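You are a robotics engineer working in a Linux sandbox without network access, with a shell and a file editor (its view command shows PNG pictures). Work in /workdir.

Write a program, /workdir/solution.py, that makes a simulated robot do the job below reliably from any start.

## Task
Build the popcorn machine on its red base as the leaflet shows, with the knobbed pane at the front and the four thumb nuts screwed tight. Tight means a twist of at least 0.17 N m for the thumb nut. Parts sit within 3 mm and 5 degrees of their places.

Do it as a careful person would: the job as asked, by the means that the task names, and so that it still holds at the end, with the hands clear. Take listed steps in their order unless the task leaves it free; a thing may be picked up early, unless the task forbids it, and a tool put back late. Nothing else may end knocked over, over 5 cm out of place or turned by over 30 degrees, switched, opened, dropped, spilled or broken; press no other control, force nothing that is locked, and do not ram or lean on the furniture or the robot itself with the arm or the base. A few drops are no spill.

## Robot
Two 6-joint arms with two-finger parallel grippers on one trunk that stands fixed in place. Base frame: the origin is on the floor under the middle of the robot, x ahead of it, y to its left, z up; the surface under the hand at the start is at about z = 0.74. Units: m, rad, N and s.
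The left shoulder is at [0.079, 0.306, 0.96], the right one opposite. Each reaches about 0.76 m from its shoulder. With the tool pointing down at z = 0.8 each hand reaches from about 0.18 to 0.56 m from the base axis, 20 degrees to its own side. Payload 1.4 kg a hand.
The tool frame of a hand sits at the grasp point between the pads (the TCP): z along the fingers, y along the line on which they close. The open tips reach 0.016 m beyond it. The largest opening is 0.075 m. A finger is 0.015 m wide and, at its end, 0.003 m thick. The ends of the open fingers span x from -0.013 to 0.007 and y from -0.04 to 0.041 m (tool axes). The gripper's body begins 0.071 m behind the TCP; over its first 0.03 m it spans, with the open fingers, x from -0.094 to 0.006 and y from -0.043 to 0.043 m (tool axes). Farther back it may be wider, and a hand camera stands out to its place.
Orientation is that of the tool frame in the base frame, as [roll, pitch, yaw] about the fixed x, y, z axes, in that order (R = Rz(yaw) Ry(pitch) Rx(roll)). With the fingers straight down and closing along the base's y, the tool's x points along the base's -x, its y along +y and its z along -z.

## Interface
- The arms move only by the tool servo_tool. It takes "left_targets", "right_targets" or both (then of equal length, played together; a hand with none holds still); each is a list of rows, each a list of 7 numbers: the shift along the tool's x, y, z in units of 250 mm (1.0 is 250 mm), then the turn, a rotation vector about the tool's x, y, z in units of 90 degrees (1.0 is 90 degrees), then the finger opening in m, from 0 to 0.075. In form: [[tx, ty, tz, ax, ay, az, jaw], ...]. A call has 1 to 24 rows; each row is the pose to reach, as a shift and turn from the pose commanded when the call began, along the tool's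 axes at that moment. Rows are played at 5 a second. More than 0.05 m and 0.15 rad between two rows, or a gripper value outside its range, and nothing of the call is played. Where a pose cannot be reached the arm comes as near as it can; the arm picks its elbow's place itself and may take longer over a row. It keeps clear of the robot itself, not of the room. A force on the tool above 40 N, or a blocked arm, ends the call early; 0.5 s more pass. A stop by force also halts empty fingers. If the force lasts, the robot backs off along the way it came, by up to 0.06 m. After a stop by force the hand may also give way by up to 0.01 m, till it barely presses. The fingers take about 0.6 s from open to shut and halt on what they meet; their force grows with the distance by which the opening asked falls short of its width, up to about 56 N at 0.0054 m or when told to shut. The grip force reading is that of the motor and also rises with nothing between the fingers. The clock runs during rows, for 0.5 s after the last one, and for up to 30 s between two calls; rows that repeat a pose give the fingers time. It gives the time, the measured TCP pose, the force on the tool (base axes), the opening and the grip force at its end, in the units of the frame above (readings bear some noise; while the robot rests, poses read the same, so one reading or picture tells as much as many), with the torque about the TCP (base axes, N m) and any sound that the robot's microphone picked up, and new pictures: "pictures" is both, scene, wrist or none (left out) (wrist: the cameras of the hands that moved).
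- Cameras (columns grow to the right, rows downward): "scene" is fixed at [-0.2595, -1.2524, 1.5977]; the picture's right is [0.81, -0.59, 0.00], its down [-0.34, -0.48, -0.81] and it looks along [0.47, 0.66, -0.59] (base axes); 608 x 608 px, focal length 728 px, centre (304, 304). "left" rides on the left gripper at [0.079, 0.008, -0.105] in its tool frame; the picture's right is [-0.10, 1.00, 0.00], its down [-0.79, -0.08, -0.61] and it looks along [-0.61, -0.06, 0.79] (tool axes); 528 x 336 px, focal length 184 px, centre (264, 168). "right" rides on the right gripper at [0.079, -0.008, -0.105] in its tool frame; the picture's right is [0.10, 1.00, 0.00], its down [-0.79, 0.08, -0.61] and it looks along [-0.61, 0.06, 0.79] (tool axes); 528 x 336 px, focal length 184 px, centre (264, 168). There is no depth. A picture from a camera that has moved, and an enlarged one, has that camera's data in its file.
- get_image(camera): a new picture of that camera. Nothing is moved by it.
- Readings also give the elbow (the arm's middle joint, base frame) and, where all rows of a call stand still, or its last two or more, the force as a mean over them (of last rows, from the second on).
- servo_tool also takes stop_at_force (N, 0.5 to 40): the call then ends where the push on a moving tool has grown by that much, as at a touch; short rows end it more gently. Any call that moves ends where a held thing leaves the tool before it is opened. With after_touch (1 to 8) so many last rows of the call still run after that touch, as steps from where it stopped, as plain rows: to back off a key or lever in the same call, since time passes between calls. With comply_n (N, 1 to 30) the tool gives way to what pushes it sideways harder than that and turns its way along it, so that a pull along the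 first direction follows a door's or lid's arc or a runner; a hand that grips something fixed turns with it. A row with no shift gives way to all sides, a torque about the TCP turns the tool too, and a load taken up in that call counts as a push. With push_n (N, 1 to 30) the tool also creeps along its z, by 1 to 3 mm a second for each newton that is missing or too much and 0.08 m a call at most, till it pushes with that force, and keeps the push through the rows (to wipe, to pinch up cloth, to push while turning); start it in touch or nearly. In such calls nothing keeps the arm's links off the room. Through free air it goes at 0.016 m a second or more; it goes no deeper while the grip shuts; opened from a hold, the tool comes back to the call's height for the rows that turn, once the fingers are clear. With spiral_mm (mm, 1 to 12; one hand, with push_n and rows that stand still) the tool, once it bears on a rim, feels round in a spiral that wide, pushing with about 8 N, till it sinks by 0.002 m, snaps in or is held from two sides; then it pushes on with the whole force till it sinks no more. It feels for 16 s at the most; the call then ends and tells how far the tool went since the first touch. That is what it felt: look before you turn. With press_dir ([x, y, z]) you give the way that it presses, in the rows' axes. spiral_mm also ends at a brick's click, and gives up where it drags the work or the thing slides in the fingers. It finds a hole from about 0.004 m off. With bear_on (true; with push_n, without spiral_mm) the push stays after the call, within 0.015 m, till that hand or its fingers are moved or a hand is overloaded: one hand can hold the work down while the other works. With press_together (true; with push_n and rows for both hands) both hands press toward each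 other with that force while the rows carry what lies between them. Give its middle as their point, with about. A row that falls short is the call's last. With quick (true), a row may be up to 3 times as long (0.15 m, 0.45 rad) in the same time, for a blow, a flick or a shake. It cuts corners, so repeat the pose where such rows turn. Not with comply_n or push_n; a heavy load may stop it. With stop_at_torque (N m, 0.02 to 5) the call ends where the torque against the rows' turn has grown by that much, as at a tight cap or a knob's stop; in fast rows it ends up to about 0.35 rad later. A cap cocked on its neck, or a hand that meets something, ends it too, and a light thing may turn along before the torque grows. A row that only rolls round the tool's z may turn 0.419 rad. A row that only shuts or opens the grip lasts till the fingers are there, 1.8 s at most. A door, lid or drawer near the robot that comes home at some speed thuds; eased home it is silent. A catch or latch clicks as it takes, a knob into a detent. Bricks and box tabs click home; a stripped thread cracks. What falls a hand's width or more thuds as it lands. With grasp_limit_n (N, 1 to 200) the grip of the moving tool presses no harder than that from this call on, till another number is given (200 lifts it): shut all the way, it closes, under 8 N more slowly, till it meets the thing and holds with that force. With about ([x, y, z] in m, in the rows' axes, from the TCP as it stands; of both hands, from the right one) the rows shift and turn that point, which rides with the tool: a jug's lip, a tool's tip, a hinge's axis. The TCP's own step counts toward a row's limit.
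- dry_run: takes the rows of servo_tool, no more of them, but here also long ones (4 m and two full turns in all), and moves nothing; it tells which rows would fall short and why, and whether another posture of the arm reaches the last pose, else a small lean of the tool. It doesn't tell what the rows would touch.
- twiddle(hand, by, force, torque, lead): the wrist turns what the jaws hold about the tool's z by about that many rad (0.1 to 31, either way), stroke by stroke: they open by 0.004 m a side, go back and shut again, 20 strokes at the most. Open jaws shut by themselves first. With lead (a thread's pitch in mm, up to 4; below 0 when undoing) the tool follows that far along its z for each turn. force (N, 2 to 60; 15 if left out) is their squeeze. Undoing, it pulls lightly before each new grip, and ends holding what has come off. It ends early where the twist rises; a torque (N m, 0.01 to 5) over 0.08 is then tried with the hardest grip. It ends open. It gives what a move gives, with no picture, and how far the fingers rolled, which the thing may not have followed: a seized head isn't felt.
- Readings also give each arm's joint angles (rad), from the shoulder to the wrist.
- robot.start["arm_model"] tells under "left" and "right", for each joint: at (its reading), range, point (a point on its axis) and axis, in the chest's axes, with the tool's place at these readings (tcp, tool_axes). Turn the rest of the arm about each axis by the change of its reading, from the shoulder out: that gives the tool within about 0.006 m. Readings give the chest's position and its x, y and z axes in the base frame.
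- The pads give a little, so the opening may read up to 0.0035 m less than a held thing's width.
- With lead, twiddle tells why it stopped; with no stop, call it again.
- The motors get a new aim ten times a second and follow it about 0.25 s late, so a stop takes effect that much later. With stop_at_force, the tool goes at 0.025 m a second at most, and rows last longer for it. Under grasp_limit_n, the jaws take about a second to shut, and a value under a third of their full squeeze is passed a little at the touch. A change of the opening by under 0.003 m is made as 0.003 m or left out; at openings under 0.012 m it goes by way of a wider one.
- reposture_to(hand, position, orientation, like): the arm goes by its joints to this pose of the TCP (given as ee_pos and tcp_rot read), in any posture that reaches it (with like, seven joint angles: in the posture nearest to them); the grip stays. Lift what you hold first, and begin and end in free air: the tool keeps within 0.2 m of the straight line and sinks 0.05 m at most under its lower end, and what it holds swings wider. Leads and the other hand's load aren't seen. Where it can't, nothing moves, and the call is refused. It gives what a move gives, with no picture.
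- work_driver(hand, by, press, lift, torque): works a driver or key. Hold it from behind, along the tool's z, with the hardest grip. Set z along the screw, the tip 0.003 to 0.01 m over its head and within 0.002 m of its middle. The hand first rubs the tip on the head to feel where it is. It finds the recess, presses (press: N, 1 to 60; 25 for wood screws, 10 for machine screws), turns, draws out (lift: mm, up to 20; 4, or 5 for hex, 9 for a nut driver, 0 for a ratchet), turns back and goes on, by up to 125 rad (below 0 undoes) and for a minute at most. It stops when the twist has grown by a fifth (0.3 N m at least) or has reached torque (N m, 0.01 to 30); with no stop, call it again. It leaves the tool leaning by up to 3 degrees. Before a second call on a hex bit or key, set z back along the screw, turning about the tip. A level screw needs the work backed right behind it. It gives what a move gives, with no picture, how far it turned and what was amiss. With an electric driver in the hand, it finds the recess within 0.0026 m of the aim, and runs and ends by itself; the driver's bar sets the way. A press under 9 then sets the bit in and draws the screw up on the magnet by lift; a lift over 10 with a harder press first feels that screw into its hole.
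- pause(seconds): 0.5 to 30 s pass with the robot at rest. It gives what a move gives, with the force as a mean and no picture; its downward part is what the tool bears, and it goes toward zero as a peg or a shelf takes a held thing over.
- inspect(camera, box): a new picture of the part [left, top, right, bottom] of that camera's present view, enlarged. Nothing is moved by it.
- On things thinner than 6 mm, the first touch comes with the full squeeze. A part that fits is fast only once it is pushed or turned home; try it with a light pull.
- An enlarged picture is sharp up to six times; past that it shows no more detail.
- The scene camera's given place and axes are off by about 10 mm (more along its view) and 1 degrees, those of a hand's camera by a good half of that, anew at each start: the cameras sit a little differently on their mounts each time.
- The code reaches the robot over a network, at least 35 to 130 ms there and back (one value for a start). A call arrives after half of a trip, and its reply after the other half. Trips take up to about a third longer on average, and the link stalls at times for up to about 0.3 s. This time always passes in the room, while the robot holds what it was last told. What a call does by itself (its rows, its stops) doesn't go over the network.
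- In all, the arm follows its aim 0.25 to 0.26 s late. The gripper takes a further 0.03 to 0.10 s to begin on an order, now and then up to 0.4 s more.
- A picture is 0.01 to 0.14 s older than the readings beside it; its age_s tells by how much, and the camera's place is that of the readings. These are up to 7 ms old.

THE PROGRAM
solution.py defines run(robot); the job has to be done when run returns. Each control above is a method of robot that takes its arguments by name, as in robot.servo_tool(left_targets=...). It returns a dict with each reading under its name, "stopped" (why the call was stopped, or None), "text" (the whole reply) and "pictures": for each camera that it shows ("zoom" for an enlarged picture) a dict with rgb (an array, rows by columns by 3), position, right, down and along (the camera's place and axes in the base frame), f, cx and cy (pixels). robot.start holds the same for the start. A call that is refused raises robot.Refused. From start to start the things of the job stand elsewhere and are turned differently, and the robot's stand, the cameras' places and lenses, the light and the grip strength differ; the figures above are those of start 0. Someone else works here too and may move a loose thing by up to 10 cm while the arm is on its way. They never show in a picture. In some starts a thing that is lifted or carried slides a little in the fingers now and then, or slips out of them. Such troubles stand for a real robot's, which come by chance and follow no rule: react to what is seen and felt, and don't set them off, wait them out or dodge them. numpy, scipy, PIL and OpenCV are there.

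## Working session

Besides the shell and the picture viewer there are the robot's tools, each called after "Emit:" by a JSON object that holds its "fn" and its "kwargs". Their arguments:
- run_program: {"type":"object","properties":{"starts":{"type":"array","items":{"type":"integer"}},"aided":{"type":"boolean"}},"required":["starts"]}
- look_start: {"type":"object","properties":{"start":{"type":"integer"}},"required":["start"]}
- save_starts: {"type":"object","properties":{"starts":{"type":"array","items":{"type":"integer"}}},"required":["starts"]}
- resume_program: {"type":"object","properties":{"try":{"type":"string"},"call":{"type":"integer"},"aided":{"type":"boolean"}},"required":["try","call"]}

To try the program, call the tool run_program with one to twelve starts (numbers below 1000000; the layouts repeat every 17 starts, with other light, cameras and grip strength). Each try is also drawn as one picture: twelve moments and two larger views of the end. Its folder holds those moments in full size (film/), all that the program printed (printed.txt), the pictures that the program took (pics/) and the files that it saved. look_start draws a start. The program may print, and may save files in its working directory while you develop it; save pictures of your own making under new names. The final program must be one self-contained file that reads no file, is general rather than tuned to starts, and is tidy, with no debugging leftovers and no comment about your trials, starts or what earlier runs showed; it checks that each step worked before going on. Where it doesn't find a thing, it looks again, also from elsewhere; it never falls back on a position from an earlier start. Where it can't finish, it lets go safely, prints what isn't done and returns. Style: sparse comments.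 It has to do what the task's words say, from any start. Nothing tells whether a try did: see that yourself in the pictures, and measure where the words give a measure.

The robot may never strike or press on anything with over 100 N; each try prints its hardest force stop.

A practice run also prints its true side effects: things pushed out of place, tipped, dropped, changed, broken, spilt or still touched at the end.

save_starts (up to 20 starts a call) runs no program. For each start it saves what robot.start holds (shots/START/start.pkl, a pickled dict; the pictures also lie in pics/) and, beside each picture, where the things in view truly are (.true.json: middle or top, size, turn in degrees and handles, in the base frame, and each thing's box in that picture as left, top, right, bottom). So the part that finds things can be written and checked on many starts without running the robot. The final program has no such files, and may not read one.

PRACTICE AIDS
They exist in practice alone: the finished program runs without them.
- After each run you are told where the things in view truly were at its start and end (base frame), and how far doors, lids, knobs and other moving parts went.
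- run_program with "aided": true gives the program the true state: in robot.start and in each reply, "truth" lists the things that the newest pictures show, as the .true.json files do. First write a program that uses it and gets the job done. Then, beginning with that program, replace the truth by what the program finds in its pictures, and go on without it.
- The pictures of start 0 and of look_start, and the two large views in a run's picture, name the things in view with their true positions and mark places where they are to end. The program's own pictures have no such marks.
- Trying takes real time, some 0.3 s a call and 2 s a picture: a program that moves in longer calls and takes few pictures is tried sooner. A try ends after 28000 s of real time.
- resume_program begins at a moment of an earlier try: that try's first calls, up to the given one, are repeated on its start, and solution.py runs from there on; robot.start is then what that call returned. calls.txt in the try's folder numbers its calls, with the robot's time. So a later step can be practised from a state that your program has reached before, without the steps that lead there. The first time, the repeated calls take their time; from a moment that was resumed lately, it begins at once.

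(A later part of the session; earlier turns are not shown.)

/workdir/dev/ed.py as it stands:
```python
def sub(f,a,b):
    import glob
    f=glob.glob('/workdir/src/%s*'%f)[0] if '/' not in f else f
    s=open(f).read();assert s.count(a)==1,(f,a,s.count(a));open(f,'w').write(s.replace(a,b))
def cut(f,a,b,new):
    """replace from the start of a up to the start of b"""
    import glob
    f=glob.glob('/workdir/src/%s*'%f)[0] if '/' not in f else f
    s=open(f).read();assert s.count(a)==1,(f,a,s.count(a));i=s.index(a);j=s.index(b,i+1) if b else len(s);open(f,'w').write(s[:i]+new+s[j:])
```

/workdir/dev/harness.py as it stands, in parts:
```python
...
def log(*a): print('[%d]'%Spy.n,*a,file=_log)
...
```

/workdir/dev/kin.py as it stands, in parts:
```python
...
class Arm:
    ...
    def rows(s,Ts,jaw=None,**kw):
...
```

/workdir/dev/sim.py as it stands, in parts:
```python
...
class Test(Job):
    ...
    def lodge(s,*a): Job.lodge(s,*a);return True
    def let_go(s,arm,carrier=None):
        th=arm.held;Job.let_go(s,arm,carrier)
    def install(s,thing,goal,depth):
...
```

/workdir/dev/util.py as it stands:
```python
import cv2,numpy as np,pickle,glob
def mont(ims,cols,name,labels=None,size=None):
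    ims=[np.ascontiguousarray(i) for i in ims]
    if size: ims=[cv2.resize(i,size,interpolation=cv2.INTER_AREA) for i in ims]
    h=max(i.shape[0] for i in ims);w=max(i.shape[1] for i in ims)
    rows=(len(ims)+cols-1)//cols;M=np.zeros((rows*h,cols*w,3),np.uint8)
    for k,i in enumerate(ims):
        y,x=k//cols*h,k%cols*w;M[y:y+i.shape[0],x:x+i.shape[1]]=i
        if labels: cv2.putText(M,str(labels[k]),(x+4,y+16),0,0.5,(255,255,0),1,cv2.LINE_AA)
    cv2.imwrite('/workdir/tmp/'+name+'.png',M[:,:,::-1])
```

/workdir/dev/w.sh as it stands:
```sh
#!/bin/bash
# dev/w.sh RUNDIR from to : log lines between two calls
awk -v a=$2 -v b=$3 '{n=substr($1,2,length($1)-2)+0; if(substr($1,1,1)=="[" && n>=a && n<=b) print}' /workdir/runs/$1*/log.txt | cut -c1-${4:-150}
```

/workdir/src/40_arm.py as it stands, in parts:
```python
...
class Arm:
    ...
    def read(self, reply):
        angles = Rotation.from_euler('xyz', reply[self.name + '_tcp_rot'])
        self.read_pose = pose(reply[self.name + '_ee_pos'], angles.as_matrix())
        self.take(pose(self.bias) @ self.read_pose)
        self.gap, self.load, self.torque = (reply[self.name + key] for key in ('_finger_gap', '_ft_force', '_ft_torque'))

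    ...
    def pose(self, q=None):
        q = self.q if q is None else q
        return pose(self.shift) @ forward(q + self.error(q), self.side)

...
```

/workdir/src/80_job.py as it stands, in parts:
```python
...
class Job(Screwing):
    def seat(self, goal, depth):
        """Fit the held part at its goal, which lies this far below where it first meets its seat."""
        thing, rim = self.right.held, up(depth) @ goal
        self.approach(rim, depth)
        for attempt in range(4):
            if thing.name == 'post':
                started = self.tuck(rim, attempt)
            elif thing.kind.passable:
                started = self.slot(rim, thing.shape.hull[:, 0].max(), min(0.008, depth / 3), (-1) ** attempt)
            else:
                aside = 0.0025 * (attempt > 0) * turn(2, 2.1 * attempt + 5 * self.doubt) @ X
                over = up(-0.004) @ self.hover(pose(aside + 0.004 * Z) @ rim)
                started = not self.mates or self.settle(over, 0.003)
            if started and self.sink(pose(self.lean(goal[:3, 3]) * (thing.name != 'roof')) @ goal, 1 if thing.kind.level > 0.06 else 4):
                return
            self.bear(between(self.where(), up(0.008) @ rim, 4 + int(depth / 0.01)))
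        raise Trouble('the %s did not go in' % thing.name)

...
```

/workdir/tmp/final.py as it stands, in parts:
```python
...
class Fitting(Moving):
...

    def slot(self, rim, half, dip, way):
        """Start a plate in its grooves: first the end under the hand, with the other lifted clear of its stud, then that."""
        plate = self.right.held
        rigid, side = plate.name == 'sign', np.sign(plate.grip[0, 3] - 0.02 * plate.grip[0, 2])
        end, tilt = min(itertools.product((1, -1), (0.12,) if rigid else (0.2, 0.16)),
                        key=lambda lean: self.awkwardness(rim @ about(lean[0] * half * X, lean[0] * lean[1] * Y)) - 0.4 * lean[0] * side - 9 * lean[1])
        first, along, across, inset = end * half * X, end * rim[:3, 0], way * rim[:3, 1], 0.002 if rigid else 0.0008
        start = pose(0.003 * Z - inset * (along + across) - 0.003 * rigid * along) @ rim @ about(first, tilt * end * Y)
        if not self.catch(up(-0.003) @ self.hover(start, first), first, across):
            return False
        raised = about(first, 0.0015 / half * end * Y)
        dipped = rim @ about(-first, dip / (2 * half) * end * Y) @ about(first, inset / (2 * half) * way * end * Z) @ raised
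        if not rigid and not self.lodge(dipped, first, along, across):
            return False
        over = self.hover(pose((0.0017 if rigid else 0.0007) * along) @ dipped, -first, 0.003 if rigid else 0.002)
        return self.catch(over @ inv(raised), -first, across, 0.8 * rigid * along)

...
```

```bash
cd /workdir && sed -i 's/def let_go(s,arm,carrier=None)/def let_go(s,arm,carrier=None,**k)/; s/let_go(s,arm,carrier)/let_go(s,arm,carrier,**k)/; s/let_go(arm,carrier)/let_go(arm,carrier,**k)/' dev/sim.py; grep -n let_go dev/sim.py; dev/w.sh 035_start39 860 924 170 | grep -v "TRUTH"; dev/w.sh 035_start39 1130 1420 150 | grep -v "TRUTH\|  fit\|leans\|sight\|catch [0-9.]* .*\] \[" | head -80
```

```text
54:    def let_go(s,arm,carrier=None,**k):
55:        th=arm.held;Job.let_go(s,arm,carrier,**k)
[860]   sunk 1 [-0.3  0.8  1.3 -2.3 -1.7  6.6]
[864]    fit 0864_343 base/r 0.74 0.50 [-0.7  0.3 -1.1  0.1  0.2  1.5]
[864]    fit 0864_344 post/r 0.74 0.40 [ 0.1  0.2  0.3 -6.2 13.6  7.1]
[864]    fit 0864_345 post/r 0.00 0.17 [ -0.9   0.9   0.2 -14.6   0.7   9.3]
[866]    fit 0866_346 base/l 0.00 0.50 [ 4.4  7.   1.   8.5 -0.8  5. ]
[866]    fit 0866_347 post/l 0.71 0.70 [-0.5 -0.5 -0.6 -3.2 -5.7 -0.4]
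[866]    fit 0866_348 post/l 0.64 0.57 [1.2 1.3 0.2 4.5 6.4 0.8]
[866]    fit 0866_349 narrow pane/l 0.78 0.81 [ 1.1  1.  -0.4  0.  -0.1 -0.8]
[866]    sight [-0.4  0.1  0.1  1.1  2.   1.5] [ 1.1  0.8 -0.3 -0.6  0.9 -0.7] [-0.1  1.2 -0.  -0.1 -2.8  3.2]
[866]    leans [array([-0.8,  2.1]), array([-1.6,  2.3])]
[866] PLACED narrow pane [-1.8  1.4  0.8 -0.3 -1.8  4.4] 0.28
[868] CHECKPOINT 10 time 1272
[869] STEP 11 ('wide pane',) wall 1666 cpu 202 sim 1272
[869] direct wide pane inf
[869] pass 2.99 [(38, array([330. , -20. , 903.9]), array([-64.,   0.,  70.]), array([ 0.7,  0. , -0.7]), array([ 20.7,   0. , 119. ]), array([-0.8,  0. , -0.6]))]
[870] view left 0.21 0.59 0.17 0.0
[872]    fit 0872_350 wide pane/l 0.70 0.94 [-0.1  3.  -1.8  1.3 -2.2  3.1]
[876]   HELD [  6.2   2.    9.2   3.4 -23.5   1.7] [  0.1  -3.8  35.  -10.6   5.7   0.5] [  3.1 -11.7  -3.1   3.1  -3.8   2.3] 2
[877] CHECKPOINT trouble_0877 time 1292
[877] TROUBLE the left arm is held back persist>install>fetch>pick>pick>grasp>reach:795
[878] direct wide pane inf
[878] pass 3.13 [(38, array([330. , -20. , 903.9]), array([-64.,   0.,  70.]), array([ 0.7,  0. , -0.7]), array([ 20.7,   0. , 119. ]), array([-0.8,  0. , -0.6]))]
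[878] view left 0.21 0.58 0.17 0.0
[880]    fit 0880_351 wide pane/l 0.57 0.93 [-0.2 -0.2 -0.3 -0.4 -0.2  2. ]
[886] gap wide pane 2.4
[890] view right 0.23 0.72 0.11 0.0
[892]    fit 0892_352 wide pane/r 0.66 0.81 [ 1.6 -1.9  0.  10.6 -3.5 -3. ]
[897] gap wide pane 2.1
[901] view left 0.33 0.94 0.0 0.0
[905]    fit 0905_353 base/r 0.00 0.50 [ 2.2 -3.3  4.6  1.4 -2.3  4.6]
[905]    fit 0905_354 post/r 0.00 0.50 [ 8.8  1.1 -0.6 23.2 13.7  1.9]
[905]    fit 0905_355 post/r 0.74 0.51 [ 0.2  1.2  0.9 -8.9 -3.1  2.5]
[907]    fit 0907_356 base/l 0.74 0.97 [-1.6  0.7 -2.8  0.7  1.1  0.5]
[907]    fit 0907_357 post/l 0.65 0.46 [-0.2 -0.2  0.2  0.4 -4.7  1.8]
[907]    fit 0907_358 post/l 0.48 0.34 [ 0.7  0.8  0.5 -1.4  9.4  0. ]
[907]    fit 0907_359 wide pane/l 0.73 0.81 [0.2 0.5 1.1 1.7 0.1 0.5]
[907]    sight [-0.2  1.1  1.1 -1.  -2.8  0.5] [-0.2  0.7  0.2  3.7  1.4 -0.3] [-0.6  1.1 -1.8  1.1  1.8 -0.2]
[907]    leans [array([-0.6,  1.2]), array([-2.4,  0.5])]
[911]    fit 0911_360 base/r 0.00 0.50 [ 0.9  2.1 -0.8 -0.4 -6.4  2.2]
[911]    fit 0911_361 post/r 0.00 0.50 [  4.6  -3.5  -3.6  15.6   5.3 -12.6]
[911]    fit 0911_362 post/r 0.67 0.29 [ 1.1 -0.6  0.  -5.2 -3.3  0.8]
[913]    fit 0913_363 base/l 0.73 0.98 [-2.5  1.  -2.2  0.7  1.2  0.4]
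[913]    fit 0913_364 post/l 0.67 0.51 [ 0.4  0.7  0.7  2.9  1.3 -1.5]
[913]    fit 0913_365 post/l 0.44 0.38 [ 0.1  0.1  0.1  0.1  0.9 -0. ]
[913]    fit 0913_366 wide pane/l 0.76 0.77 [ 0.7  1.1 -0.9  3.5  4.1 -5.8]
[913]    sight [ 1.1 -0.6 -0.2  0.4  0.3  0.3] [ 1.2 -0.  -0.2 -0.   0.3 -3.2] [-1.5  1.7 -1.9  1.1  1.8 -0.1]
[913]    leans [array([-0.4,  1.5]), array([-2.6, -0.5])]
[913] hover [-0.4 -0.  -2.   7.  -4.4 -2.1]
[913]   slot 1 0.2 1
[916]    fit 0916_367 base/r 0.00 0.50 [-6.4 -4.6  0.5  3.8  0.2 -7.6]
[916]    fit 0916_368 post/r 0.00 0.50 [  5.3  -4.6   0.9 -11.4  -1.3  -3.3]
[916]    fit 0916_369 post/r 0.70 0.45 [ 0.1 -0.3  0.2 -2.2 -2.9 -0.6]
[918]    fit 0918_370 base/l 0.74 0.99 [-2.3  1.5 -2.5  0.5  1.1  0.7]
[918]    fit 0918_371 post/l 0.64 0.54 [ 0.5  0.7  0.7  3.6 -1.1 -1.8]
[918]    fit 0918_372 post/l 0.46 0.36 [ 0.1  0.2  0.1 -0.8  2.4 -0.3]
[918]    fit 0918_373 wide pane/l 0.61 0.72 [-0.2 -0.1  0.1  2.5  1.7 -3. ]
[918]    sight [-0.  -0.2  0.1  0.3 -0.1 -0. ] [-0.2  0.5 -0.3  1.1 -0.8  0.9] [-1.5  1.8 -1.8  1.6  1.8  0.3]
[918]    leans [array([0.3, 1.7]), array([-2.8, -0.9])]
[918] hover [-2.  -3.1 -1.3 -0.3  3.7  2. ]
[921]    fit 0921_374 base/r 0.00 0.50 [-4.9  1.7  0.4 -2.   6.4  5.4]
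[921]    fit 0921_375 post/r 0.00 0.50 [ -1.4  -4.   -0.2 -23.   -7.6  21.5]
[921]    fit 0921_376 post/r 0.73 0.43 [-0.1 -0.2 -0.4 -0.8 -2.  -0.6]
[923]    fit 0923_377 base/l 0.73 0.99 [-2.   1.4 -2.   0.6  0.9  0.2]
[923]    fit 0923_378 post/l 0.64 0.50 [ 0.5  0.6  0.6  2.4  0.5 -2.1]
[923]    fit 0923_379 post/l 0.43 0.37 [ 0.1  0.2  0.1  0.1  1.4 -0.3]
[923]    fit 0923_380 wide pane/l 0.58 0.73 [-0.3  0.2 -0.4  2.3  3.  -1.7]
[923]    sight [-0.1 -0.  -0.5  0.3  0.3 -0.1] [ 0.1 -0.3 -0.1  0.1 -0.2 -0. ] [-1.2  1.8 -1.3  1.5  1.3 -0. ]
[923]    leans [array([0.5, 1.9]), array([-2.8, -1.1])]
[923] hover [-1.5 -0.9  0.4  1.2  0.1  7.7]
[924]   catch 0.0 -4.2 [-3.9  4.2  1.3] [ 0.1 -0.2 -1.8]
[1133] hover [ 3.3 -0.6  0.9  2.  -5.5 -3.8]
[1138] hover [ 3.5 -0.9 -1.4 -6.8 -8.2 -2.7]
[1143] hover [-0.4  1.6  0.5 -0.3  0.9 -5. ]
[1152] CHECKPOINT trouble_1152 time 1629
[1152] TROUBLE the wide pane did not go in persist>install>seat:2218
[1153] direct wide pane 0.8
[1156] view left 0.28 0.98 0.0 0.0
[1167] hover [-1.6  0.6 -0.4  3.8  9.2  2.1]
[1167]   slot 1 0.2 1
[1172] hover [ 0.1  0.9 -0.1  7.3 -3.6 -2.2]
[1178]   slot 1 0.2 -1
[1183] hover [  2.9   2.3  -0.2  12.9 -28.4   7.4]
[1188] hover [-0.2 -0.7 -0.7 -2.9 -4.6 -0.3]
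[1197]   slot 1 0.2 1
[1202] hover [-0.9 -1.1  0.2 -1.1  4.6  2.6]
[1211]   slot 1 0.2 -1
[1216] hover [  0.1   0.7   0.9   1.   -3.3 -10.6]
[1226] CHECKPOINT trouble_1226 time 1714
[1226] TROUBLE the wide pane did not go in persist>install>seat:2218
[1227] direct wide pane 0.79
[1230] view left 0.27 0.98 0.0 0.0
[1241] hover [ -0.2  -3.4   0.5 -10.9   3.2   6.9]
[1241]   slot 1 0.2 1
[1247] hover [-1.5 -1.1 -0.8 -1.9 -2.9 -2.8]
[1252]   slot 1 0.2 -1
[1257] hover [ 0.3  1.8  1.4  6.5 -4.1 -0.9]
[1262] hover [ 0.6 -0.6 -1.3 -1.7 -4.8 -6.7]
[1275]   slot 1 0.2 1
[1280] hover [-0.6 -0.2  1.   4.8 -4.9  3.1]
[1286]   slot 1 0.2 -1
[1291] hover [ 0.1  1.7 -1.2  5.5 -3.8  2.4]
[1305] CHECKPOINT trouble_1305 time 1807
[1305] TROUBLE the wide pane did not go in persist>install>seat:2218
[1306] direct wide pane 0.8
[1309] view left 0.33 0.98 0.0 0.0
[1321] hover [ 2.2  1.4 -2.7 -3.6 -3.9 -4.8]
[1321]   slot 1 0.2 1
[1327] hover [-0.7 -0.3  0.7  6.4 -0.4 -2.4]
[1333]   slot 1 0.2 -1
[1338] hover [-0.2 -0.4  0.9 -1.4 -2.4  5.9]
[1341]   lodged 2.2 1.5 -3.2
[1346] hover [ 1.  -1.  -2.6 -8.4  3.4 -1.1]
[1351] hover [ 0.2 -0.4  0.1 -2.5  5.3  2.2]
[1351]   second [ 0.2 -0.4  0.1] [-0.1 -0.7 -8.6] [1. 0. 0.] [-0. -1. -0.]
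[1353]   sunk 0 [  2.8  -3.2  90.2  -8.  -14.2  -4.2]
[1354]   sunk 0 [  2.3  -3.   55.6 -12.8 -16.3  -3.8]
[1355]   sunk 0 [  1.6  -3.   20.6 -11.7 -12.4   0.7]
[1356]   sunk 0 [-1.  -1.1  1.  -6.6 -2.1 -5.8]
[1357]   sunk 1 [-0.6 -1.   1.3 -4.5 -1.5 -7.4]
[1363] PLACED wide pane [-0.7 -0.7  0.7 -2.8  1.8 -5.4] 0.23
[1365] CHECKPOINT 11 time 1890
[1366] STEP 12 ('knobbed pane',) wall 2868 cpu 288 sim 1890
[1366] direct knobbed pane 1.13
[1366] view right 0.2 0.89 0.17 0.0
[1374] gap knobbed pane 2.4
[1377] view left 0.26 1.0 0.0 0.0
[1390] hover [-0.7  2.4  1.   6.5  2.4 -0.2]
[1390]   slot 1 0.2 1
[1396] hover [-1.4 -0.1 -2.  -3.  -0.9  2.4]
[1399]   lodged 3.2 -1.2 -2.1
[1404] hover [-0.1 -1.8 -1.5 -1.9 -5.  -0.9]
[1409] hover [-0.5 -1.5 -0.6 -1.8 -0.   0. ]
[1409]   second [-0.5 -1.5 -0.6] [-1.3 -1.4 -8.6] [1. 0. 0.] [0. 1. 0.]
[1411]   sunk 0 [ 1.2 -3.7 91.6 -6.2 -6.1  5.7]
[1412]   sunk 0 [  0.9  -3.3  58.1  -8.4 -10.    2.2]
[1413]   sunk 0 [ 0.5 -1.9 26.1 -6.5 -9.7  7.5]
[1414]   sunk 0 [-0.2 -1.9  1.3 -5.2 -0.4 -0.5]
[1415]   sunk 1 [-0.6 -1.2  0.8 -3.5 -4.4 -3.6]
```

```bash
cd /workdir && cat dev/m.py; python - <<'E'
import cv2,glob,numpy as np
r='/workdir/runs/035_start39/'
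ims=[cv2.imread(glob.glob(r+'fits/*_%d.jpg'%k)[0]) for k in(376,380,379)]
t=cv2.imread(r+'trouble_0976.jpg')
left=np.vstack(ims);t=cv2.resize(t[100:500,150:450],(600,800));t=np.pad(t,((0,left.shape[0]-800),(0,0),(0,0)))
cv2.imwrite('/workdir/tmp/x.png',np.hstack([left,t]))
E
```

```text
import sys,glob,cv2
sys.path.insert(0,'/workdir/dev')
from util import mont
ims=[];labels=[]
for k in sys.argv[1:]:
    if 's' in k or k[0]=='0': run=glob.glob('/workdir/runs/%s*'%k.replace('s','_start'))[0];continue
    one=k.endswith('a') or k.endswith('b');f=sorted(glob.glob(run+'/fits/*_%s.jpg'%k.rstrip('ab')))[0];im=cv2.imread(f)[...,::-1]
    for i in (['ab'.index(k[-1])] if one else range(im.shape[1]//528)): ims.append(im[:,528*i:528*i+528]);labels.append(f.split('/')[-1][:-4])
mont(ims,3,'x',labels)
```

View /workdir/tmp/x.png

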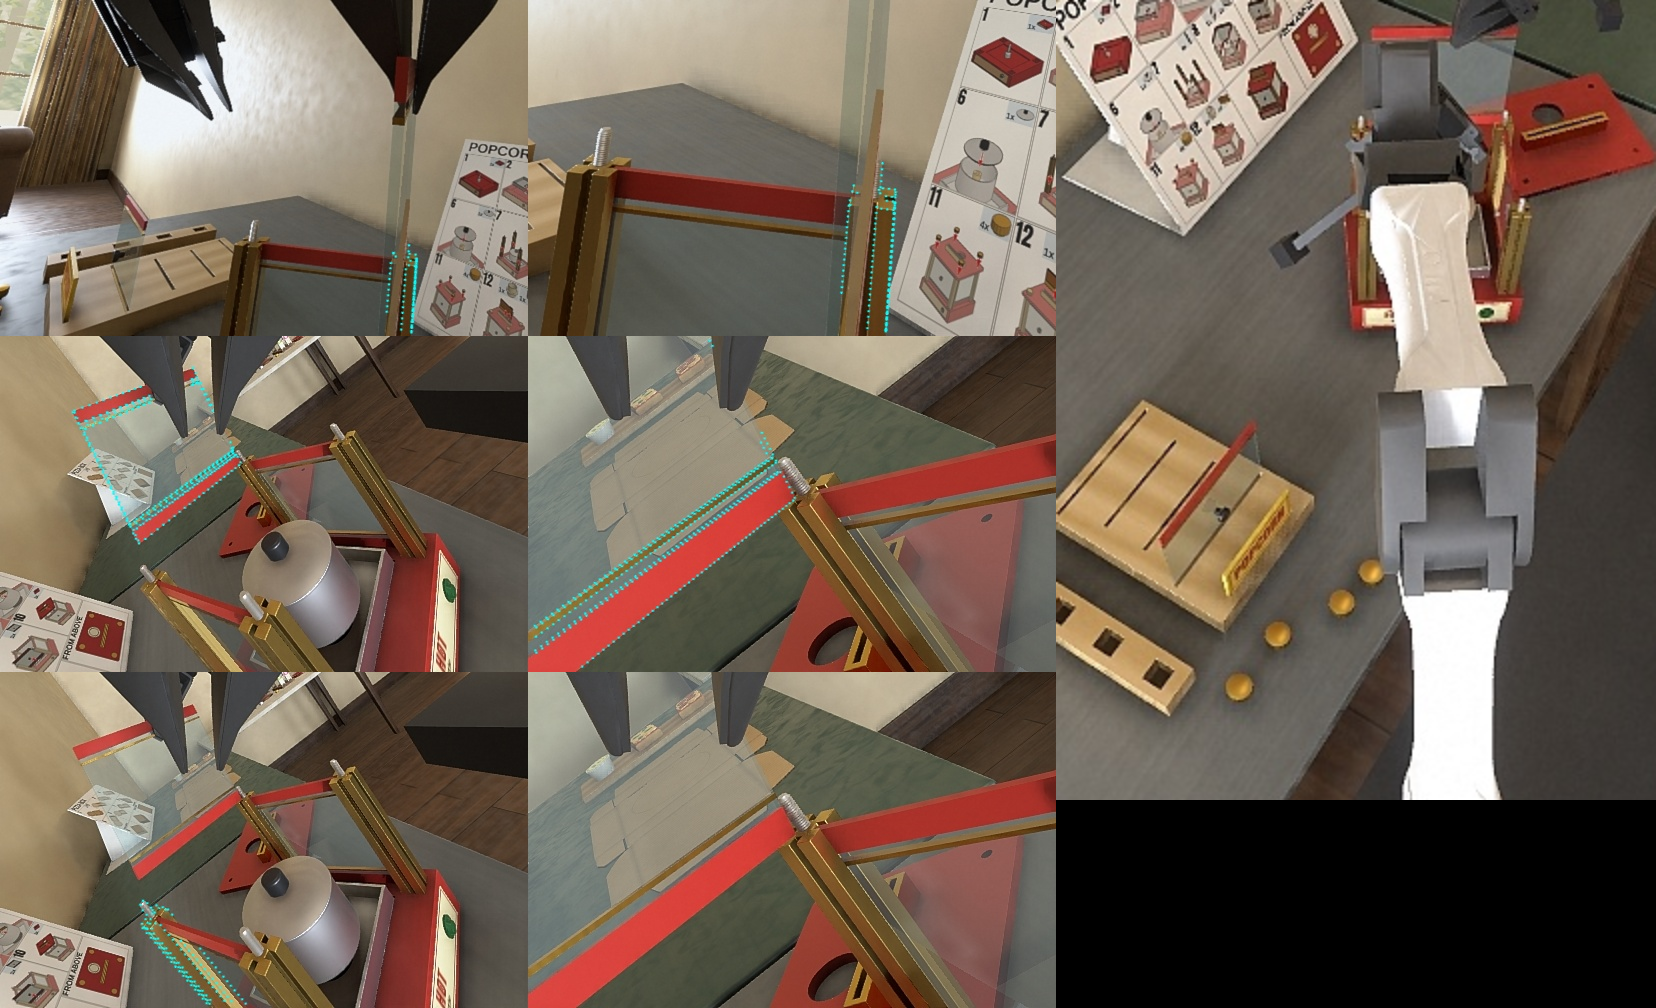

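```bash
cd /workdir && cat > dev/t93.py <<'E'
import sys,glob,re,collections,numpy as np
np.set_printoptions(precision=1,suppress=True,linewidth=200)
num=lambda s:[float(x) for x in re.findall(r'-?\d+\.?\d*',s)]
tot=collections.Counter();first=collections.Counter();rows=[]
for run in sorted(sum((glob.glob('/workdir/runs/%s_*'%r) for r in sys.argv[1:]),[])):
    name=None;tries=[];out=[]
    def flush():
        if tries and 'pane' in name:
            out.append(name[0]+':'+''.join(t['stage'] for t in tries))
            for t in tries: tot[t['stage']]+=1;rows.append(t)
            first[tries[0]['stage']]+=1
    for l in open(run+'/log.txt'):
        body=l.split('] ',1)[-1].strip()
        if body.startswith('STEP'): flush();tries=[];name=body.split("'")[1]
        elif body.startswith('slot'): tries.append(dict(stage='C',end=num(body)[0],name=name,c=[],run=run[-11:],n=l.split(']')[0][1:]))
        elif tries:
            t=tries[-1]
            if body.startswith('catch') and t['stage']=='C': t['c'].append(num(body))
            if body.startswith('lodged'): t['stage']='L';t['l']=num(body)
            if body.startswith('second'): t['stage']='2'
            if body.startswith('sunk') and t['stage']=='2': t['stage']='S'
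            if body.startswith('PLACED') and t['stage']=='S': t['stage']='.'
    flush();print(run[-11:],' '.join(out))
print(tot,first)
for t in rows:
    if t['c']:
        c=t['c'][0];ax=3 if 'narrow' in t['name'] else 2
        t['back']=c[ax];t['n_c']=len(t['c'])
for s in 'CL2S.':
    m=[t for t in rows if t['stage']==s and t['c']]
    print(s,len(m),'immediate drop',sum(t['n_c']==1 for t in m),'lodged',np.array([t['l'] for t in m if 'l' in t]).mean(0) if s!='C' and m else '')
print([ (t['run'][-7:],t['n'],t['l'],t['n_c']) for t in rows if t['stage']=='L' and 'l' in t])
E
python dev/t93.py 034 035
```

```text
034_start23 n:. n:. w:. k:.
034_start25 n:. n:. w:. k:.
034_start26 n:. n:. w:. k:.
034_start27 n:. n:. w:. k:.
034_start28 n:. n:L. k:.
034_start29 
034_start30 n:. n:. w:. k:.
034_start31 n:CCCCC. n:. w:. k:.
034_start32 n:. n:. w:. k:.
034_start35 n:. n:. w:. k:.
034_start37 n:. n:. w:. k:.
034_start38 n:. n:. w:. k:.
035_start34 n:. n:. w:. k:.
035_start36 n:. n:. w:. k:C.
035_start39 n:. n:L. w:CCCCCCCCCCCCCCCCCCCCC. k:.
035_start40 n:. n:. w:CC. k:.
035_start41 n:. n:. w:. k:.
035_start42 n:. n:. k:.
035_start45 n:. n:. w:CC. k:.
035_start46 n:CCCCCCCCCCCC. n:. w:. k:.
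035_start48 
035_start50 n:CCCC. n:CCCCCCCCCCCC. w:. k:L.
035_start54 n:. n:LC. w:. k:.
035_start55 
Counter({'.': 82, 'C': 60, 'L': 4}) Counter({'.': 70, 'C': 8, 'L': 4})
C 60 immediate drop 0 lodged 
L 4 immediate drop 2 lodged [ 3.1  3.2 -5. ]
2 0 immediate drop 0 lodged 
S 0 immediate drop 0 lodged 
. 82 immediate drop 32 lodged [ 3.3 -0.5 -2.1]
[('start28', '744', [5.9, 6.5, -4.7], 2), ('start39', '814', [3.3, 7.0, -0.6], 1), ('start50', '1307', [-1.0, -0.2, -11.5], 1), ('start54', '639', [4.3, -0.7, -3.1], 2)]
```

```bash
cd /workdir && f(){ dev/w.sh $1 $2 $3 120 | grep -v "TRUTH\|  fit\|leans\|sight\|view" | sed 's/\] \[.*$/]/' | awk '/catch/{printf "%s ",$0; next}{print; }' | sed -E 's/\[[0-9]+\] +catch [0-9.]+ -?[0-9.]+ //g; s/  +/ /g' | cut -c1-260; }; f 035_start46 600 900 | head -50; echo; f 035_start50 600 1150 | head -75
```

```text
[615] hover [ 1.4 -0.6 3.1 1.9 -3.8 -1.1]
[615] slot 1 0.2 1
[621] hover [-4.3 1.5 -0.3 4.1 6.8 2. ]
[626] hover [-4.2 1.6 -0.7 3.9 7.4 2.2]
[631] hover [ 0.5 1.3 0.4 4.5 -1.7 4.7]
[0.9 2.3 1.1] [1.9 0.6 1.1] [3.9 0.6 1. ] [5.7 0.8 1.1] [17.1 0.3 1.4] [637] slot 1 0.2 -1
[642] hover [ 0.8 -0.5 1.7 -8.4 -8.7 -2.4]
[3. 4.5 0.6] [3. 0.7 0.8] [0.5 1.6 0.7] [-2.4 2.3 1.2] [-5.7 1.4 1. ] [-10.7 2.3 -0.1] [649] slot 1 0.2 1
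[654] hover [ 0.6 0.7 1.3 7.2 -5.6 4.3]
[1.6 3.1 1.2] [1.9 1. 1. ] [2.8 1.1 0.6] [4. 0.3 1.1] [11.5 -0.9 0.9] [660] slot 1 0.2 -1
[665] hover [ 2. 0.3 0.3 -1.1 -7. -2.5]
[670] hover [-0.7 -0.1 -0.5 -1.2 2.5 2.9]
[1.4 1.7 1.7] [1.2 0.6 1.3] [-0.3 0.9 1.1] [-0.2 0.7 1.3] [-2.6 2. 1.3] [-5.1 2.3 1.9] [-4.5 1.2 2.1] [-5.2 1.4 1.5] [-5.9 1.9 1.9] [-6.6 1.8 1.7] [-7.1 2.1 2.2] [684] CHECKPOINT trouble_0684 time 1046
[684] TROUBLE the narrow pane did not go in persist>install>seat:2218
[685] direct narrow pane 0.77
[700] hover [-0. 1.5 -0.4 4.4 -4.2 9.5]
[700] slot 1 0.2 1
[705] hover [-1.3 -0.2 -1.1 -2. 3.1 -8. ]
[0.8 1.3 0.4] [1.4 1.3 0.2] [ 3.9 -0.1 0.5] [4.9 0.3 0.4] [17.7 -4.9 -6.4] [711] slot 1 0.2 -1
[716] hover [ 3. -3.2 1. 2.1 -6.2 -2.6]
[721] hover [-1.9 -1.4 -0.7 -0.2 12.2 -4.8]
[726] hover [ 0.7 -1.3 0.1 3.5 -3.4 1.5]
[0.7 0.6 0.9] [0.8 1.4 0.9] [ 1. -0. 0.7] [-0.3 1.1 0.6] [-4. -0.3 1.3] [-8.5 -0.3 -3. ] [733] slot 1 0.2 1
[738] hover [-0.4 -0.3 -0.3 -6.4 1.9 -6.4]
[2.5 1.2 0.6] [3. 0.3 0.2] [6.5 1.3 0.3] [10.1 1.6 0.4] [743] slot 1 0.2 -1
[748] hover [ 2.4 0.4 -0.6 -1.2 -5.7 2.4]
[753] hover [-2. -0.2 0.1 -1.9 4.8 -5.4]
[758] hover [ 1.4 0.6 2. 3. -10.4 10.3]
[1.9 1.5 0.6] [2.2 0.3 0.6] [0.5 2.7 0.6] [-0.3 1.6 1.4] [-1.9 1.1 1.2] [-9.5 1.8 -2.7] [766] CHECKPOINT trouble_0766 time 1155
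[766] TROUBLE the narrow pane did not go in persist>install>seat:2218
[767] direct narrow pane 0.77
[781] hover [-1.6 3. -2.4 13. 7.6 0. ]
[781] slot 1 0.2 1
[786] hover [ 1.1 -1.1 0. -4.5 -6.6 -2.6]
[1.9 1.5 0.5] [1.9 0.4 0.3] [4.8 0.3 0. ] [8.3 0.4 0.1] [791] slot 1 0.2 -1
[796] hover [ 1.1 0. 1.4 1.3 -4.5 -1.9]
[2.5 2.9 0.6] [ 1.8 -0.3 0.6] [-0.6 0.5 0.4] [ 0.1 -0.1 0.8] [-1.3 0.9 0.8] [-6.9 1.4 1.2] [-9.5 -0.6 -2.2] [804] slot 1 0.2 1
[809] hover [-1.5 -0.6 -0.8 -6.4 5.5 -7.1]
[3.6 1.4 1. ] [2.5 0.6 0.8] [2. 1.4 1.1] [1. 0.2 1.3] [-7.4 0.7 -0.7] [-8.3 0. -4.5] [816] slot 1 0.2 -1
[821] hover [ 2. -0.8 0.2 1.4 -6.1 3.1]
[826] hover [-0.6 -0.8 0. 2.4 2.3 -0.8]
[-0.4 0.9 0.7] [-0.4 0.7 0.6] [-2. 0.9 0.4] [-2.3 1.8 0.9] [-4.7 0.9 0.7] [-10. 0.9 -0.6] [834] CHECKPOINT trouble_0834 time 1239
[834] TROUBLE the narrow pane did not go in persist>install>seat:2218
[835] direct narrow pane 0.77
[849] hover [ 0.8 1.2 -0.8 0. 6.9 1.4]
[849] slot 1 0.2 1
[854] hover [-1.4 0.4 0.7 5. -6.5 0.4]
[-0.6 0.8 -6. ] [856] lodged 1.8 -2.3 -0.2
[861] hover [ 1.2 0.2 1.2 4.6 5.7 -4.8]
[861] second [1.2 0.2 1.2]

[607] direct post 0.69
[615] gap post 19.6
[628] hover [ 1.2 0.7 0.3 4.5 1.5 -0.3]
[633] hover [ 2.2 -0.7 0.8 -4.8 -6.6 -0.1]
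[638] hover [ 1.7 -0.9 0.7 -7.1 -8.1 2.7]
[643] hover [-1. -0.2 -0.6 -0.7 0.6 2.6]
[644] landed [-3. 3.1 -1.7]
[645] slid [ 0.5 -1.7 -2.8]
[646] straight [-0.1 0.1 -6.8 -1.8 0.4 -2.5]
[647] sunk 0 [-0.7 -0.2 -0.4 -3. 6.6 -2.1]
[648] sunk 1 [-0.5 0.2 -0.3 4.2 0.1 -3.8]
[654] PLACED post [-0.6 -0.2 0.9 -7.5 1.1 -0.2] 0.29
[656] CHECKPOINT 8 time 994
[657] STEP 9 ('narrow pane',) wall 1191 cpu 141 sim 994
[657] direct narrow pane inf
[657] pass 3.16 [(19, array([330. , 70. , 904.5]), array([-49., 0., 70.]), array([ 0.7, 0. , -0.7]), array([ 15.7, 
[667] gap narrow pane 2.2
[678] gap narrow pane 2.0
[693] hover [ -0.7 -1.1 -0.3 -17.9 4. 1.9]
[693] slot 1 0.2 1
[699] hover [-0.5 1.3 -2. 2.9 2.8 0.3]
[2.8 1.1 0.5] [ 2.3 0.4 -0.2] [6.2 0.2 0.3] [10.5 0.5 0.1] [704] slot 1 0.2 -1
[709] hover [-2.3 9.6 10.2 6.2 5.4 2.5]
[716] hover [-3. 0.8 -9.7 8.9 10.5 -0.4]
[723] hover [ 0.7 -4.8 0.2 2.5 -4.1 3. ]
[728] hover [ 2.1 0.3 -2. 5.4 -7.8 1.8]
[1.2 2.4 0.9] [2. 0.4 0.6] [1. 0.4 0.8] [0.2 0.9 1. ] [-0.6 0.3 1.1] [-5.7 0.3 1.4] [-11.1 0.5 -1. ] [736] slot 1 0.2 1
[741] hover [-1.7 0.2 1.7 -6.3 2.8 -4.6]
[2.4 3.6 1.2] [2.2 0.8 1.2] [2.5 1. 1. ] [4.9 1.6 1.2] [9.7 1.1 1.3] [747] slot 1 0.2 -1
[752] hover [ 0.8 0.7 -1.6 -0.5 -5.1 8.9]
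[1.3 2.2 1.9] [0.9 0.7 1.4] [-0.1 1.3 1.1] [-0.2 0.8 1.4] [-0.8 0.9 1.4] [-6.3 1.3 1.5] [-11.8 0.9 -0.9] [761] CHECKPOINT trouble_0761 time 1170
[761] TROUBLE the narrow pane did not go in persist>install>seat:2218
[762] direct narrow pane 1.22
[776] hover [-0.3 2.1 0.6 10.5 10.2 3.3]
[776] slot 1 0.2 1
[781] hover [-0.7 0.2 -0.2 -2.4 -6.2 -1. ]
[-0.6 -0.3 -2.8] [-2.4 0. -9.4] [784] lodged 1.4 -0.4 -2.0
[789] hover [ 0.6 -0. -0.7 1.7 4.6 -0.7]
[789] second [ 0.6 -0. -0.7]
[-0.7 0.1 -0.9] [-0.5 -3.8 -7.2] [792] sunk 0 [ -3.1 -4. 87. -15.7 9.9 2.7]
[793] sunk 0 [ -2.9 -4. 53.7 -13.4 8.8 4. ]
[794] sunk 0 [ -2.2 -3.8 20.1 -12.2 5.6 3.3]
[795] sunk 0 [-2.3 -2.2 0.2 -7.3 1.9 -0.6]
[796] sunk 1 [-2.3 -2.1 0.6 -6.2 1.3 -1.8]
[802] PLACED narrow pane [-1.9 4.2 0.5 -0.1 -2.2 8.5] 0.71
[804] CHECKPOINT 9 time 1234
[805] STEP 10 ('narrow pane',) wall 1609 cpu 200 sim 1234
[805] direct narrow pane inf
[805] pass 3.36 [(19, array([330. , 70. , 904.5]), array([-49., 0., 70.]), array([ 0.7, 0. , -0.7]), array([ 15.7, 
[813] gap narrow pane 2.2
[826] gap narrow pane 2.0
[843] hover [ 0.9 0.8 3.1 5.6 -4.1 4.4]
[843] slot 1 0.2 1
[848] hover [ 1.2 1.9 0.1 -0.6 -0.7 0. ]
[853] hover [ 0.2 1.8 0.2 -0.5 2.4 -4.4]
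[1.9 4.6 0.8] [3. 1.6 0.9] [4.1 2. 0.7] [4.5 2.1 0.5] [9.3 1.3 0.6] [859] slot 1 0.2 -1
[864] hover [ 0.6 -0.4 0.8 0.2 -10.7 -1.3]
[1. 3.7 1.2] [1.1 2.5 1.2] [-0.2 3.1 1.2] [-4.1 1.2 2. ] [-3.8 -0.4 1.9] [-4.4 1.3 1.6] [-5.3 1.7 1.8] [-5.8 1.5 1.8] [-6.5 1.5 1.7] [-6.8 2.2 1.6] [-6.8 2.5 1.6] [877] slot 1 0.2 1
[882] hover [-0.4 2. -0.2 0.8 -0.5 4.2]
[887] hover [-2.7 1.7 -1.4 -2.8 12.1 9.6]
[894] hover [-0.3 1.5 2.1 3.9 -9.1 3. ]
[3.9 4.9 0.5] [3.4 4.5 0.4] [1.7 3.3 0.6] [-0.4 1.7 0.9] [-2.1 2. 1. ] [-2.7 2.3 1. ] [-3.4 2.1 1.1] [-4.3 2.6 1. ] [-4.6 2.6 0.9] [-4.6 2.9 0.8] [-5.1 3.1 1.1] [907] slot 1 0.2 -1
[912] hover [ 1.3 -2.2 -1.7 -6.7 -2.1 6.6]
[918] hover [-0.3 1.4 -0.6 2.3 7.5 2.2]
[1.3 2. 1.6] [1.3 3.5 1.4] [0.8 3.1 1.3] [-1.8 3. 1.7] [-4.5 2.1 2.2] [-4.8 2.5 2. ] [-6.1 4.1 1.6] [-7.3 3.9 2. ] [-7.1 3.9 2. ] [-7.5 3.7 2. ] [-7.4 3.7 2. ] [932] CHECKPOINT trouble_0932 time 1418
[932] TROUBLE the narrow pane did not go in persist>install>seat:2218
[933] direct narrow pane 0.87
[947] hover [-2.6 -0.4 1. -0.7 2.5 11.2]
[947] slot 1 0.2 1
[952] hover [ 1.8 1.5 -1.9 4.8 -0.6 0.8]
[958] hover [ 0.4 1.4 -1.5 0. 12.7 1. ]
[3.1 2.3 1.2] [3.4 3.5 1. ] [2.8 2.1 1.1] [-1.2 0.5 1.4] [-2.9 1.1 1.5] [-3. 2.2 1.2] [-4.3 3. 1.6] [-5. 2.5 1.7] [-4.3 2.2 1.3] [-5.1 2.8 1.3] [-4.9 1.5 1.9] [971] slot 1 0.2 -1
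[976] hover [ 0.2 0.9 -1.6 -2.2 4.2 -0.7]
[1. 0.7 0.3] [ 0.1 2.5 -0. ] [-0.3 1.4 -0.2] [-1.6 1.6 -0.1] [-4.1 1.5 0. ] [-3.8 1.5 0. ] [-5.2 1.2 0.2] [-5.3 0.7 0.4] [-5.5 0.5 0.1] [-5.9 1.1 0.2] [-6. 1.1 0.2] [989] slot 1 0.2 1
[995] hover [-4.9 -2.7 2.7 7.1 -7.4 -1.8]
```

```bash
cd /workdir && python - <<'E'
exec(open('dev/ed.py').read())
sub('78','def slot(self, rim, half, dip, way):','def slot(self, rim, half, dip, attempt):')
sub('78','''        plate = self.right.held
        rigid, side''','''        plate, way = self.right.held, (-1) ** attempt
        rigid, side''')
sub('78','''        start = pose(0.003 * Z - inset * (along + across) - 0.003 * rigid * along) @ rim''','''        short = 0.005 if rigid else (0.0015, 0.0045, 0.0008, 0.0065)[attempt]
        start = pose(0.003 * Z - inset * across - short * along) @ rim''')
sub('80','min(0.008, depth / 3), (-1) ** attempt)','min(0.008, depth / 3), attempt)')
E
grep -n "TRUTH 1[0-9]" runs/035_start50/log.txt | cut -c1-20,330-900 | head -12; grep "PLACED" runs/035_start50/log.txt | tail -9; python - <<'E'
import cv2,numpy as np
r='/workdir/runs/035_start50/'
a=[cv2.resize(cv2.imread(r+n)[90:390,170:470],(600,600),interpolation=cv2.INTER_CUBIC) for n in('after_12.jpg','after_19.jpg')]
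b=cv2.resize(cv2.imread('/workdir/runs/035_start40/after_19.jpg')[60:360,170:470],(600,600),interpolation=cv2.INTER_CUBIC)
cv2.imwrite('/workdir/tmp/x.png',np.hstack(a+[b]))
E
```

```text
1107:[1164] TRUTH 10w pane', [-80.0, -0.0, 64.0], 0), ('narrow pane', [79.0, -1.0, 64.0], 0)]
1201:[1254] TRUTH 11pane', [1.0, 65.0, 64.0], 0), ('narrow pane', [-80.0, -0.0, 64.0], 0), ('narrow pane', [80.0, -1.0, 64.0], 0)]
1342:[1376] TRUTH 12pane', [1.0, 65.0, 64.0], 0), ('narrow pane', [-79.0, 0.0, 64.0], 0), ('narrow pane', [81.0, -0.0, 64.0], 0), ('knobbed pane', [1.0, -72.0, 64.0], 0)]
1401:[1414] TRUTH 13pane', [1.0, 65.0, 64.0], 0), ('narrow pane', [-79.0, 0.0, 64.0], 0), ('narrow pane', [80.0, -1.0, 64.0], 0), ('knobbed pane', [1.0, -72.0, 64.0], 0), ('roof', [1.0, -1.0, 144.0], 0)]
1479:[1557] TRUTH 14pane', [1.0, 65.0, 64.0], 0), ('narrow pane', [-80.0, -0.0, 64.0], 0), ('narrow pane', [80.0, -1.0, 64.0], 0), ('knobbed pane', [-0.0, -71.0, 64.0], 0), ('roof', [1.0, -1.0, 144.0], 0)]
1574:[1697] TRUTH 15pane', [2.0, 66.0, 64.0], 0), ('narrow pane', [-80.0, -0.0, 64.0], 0), ('narrow pane', [80.0, 0.0, 64.0], 0), ('knobbed pane', [-2.0, -72.0, 64.0], 0), ('roof', [1.0, -1.0, 144.0], 0)]
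1661:[1858] TRUTH 16pane', [2.0, 66.0, 64.0], 0), ('narrow pane', [-80.0, -0.0, 64.0], 0), ('narrow pane', [80.0, 0.0, 64.0], 0), ('knobbed pane', [-2.0, -72.0, 64.0], 0), ('roof', [1.0, -1.0, 144.0], 0)]
1744:[2021] TRUTH 17pane', [2.0, 66.0, 64.0], 0), ('narrow pane', [-79.0, 0.0, 64.0], 0), ('narrow pane', [80.0, 0.0, 64.0], 0), ('knobbed pane', [-0.0, -71.0, 64.0], 0), ('roof', [0.0, -1.0, 144.0], 0)]
1778:[2061] TRUTH 18pane', [2.0, 66.0, 64.0], 0), ('narrow pane', [-79.0, 0.0, 64.0], 0), ('narrow pane', [80.0, 0.0, 64.0], 0), ('knobbed pane', [-0.0, -71.0, 64.0], 0), ('roof', [0.0, -1.0, 144.0], 0)]
2043:[2342] TRUTH 19pane', [1.0, 65.0, 64.0], 0), ('narrow pane', [-79.0, 0.0, 64.0], 0), ('narrow pane', [80.0, 0.0, 64.0], 0), ('knobbed pane', [-0.0, -71.0, 64.0], 0), ('roof', [0.0, -1.0, 144.0], 0), ('sign', [-0.0, -11.0, 174.0], 0)]
[654] PLACED post [-0.6 -0.2  0.9 -7.5  1.1 -0.2] 0.29
[802] PLACED narrow pane [-1.9  4.2  0.5 -0.1 -2.2  8.5] 0.71
[1161] PLACED narrow pane [-1.4 -3.3  0.2  3.9 -6.1  9. ] 0.59
[1251] PLACED wide pane [-2.   0.5  0.3  1.1  1.1 -3.8] 0.17
[1364] PLACED knobbed pane [-3.1  1.9  4.5 -5.7 -8.2 -6.4] 1.49
[1373] PLACED knobbed pane [-1.6 -0.6  0.5 -8.2 -9.8 -5.8] 0.48
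[1411] PLACED roof [ -1.2   1.1   1.  -13.6  -8.5   0.6] 0.35
[2058] PLACED cup [-0.9 -1.8 -0.  -7.5  7.   4.8] 0.31
[2339] PLACED sign [ 0.5 -1.3 -0.3 -7.1 -1.7 -4.4] 0.19
```

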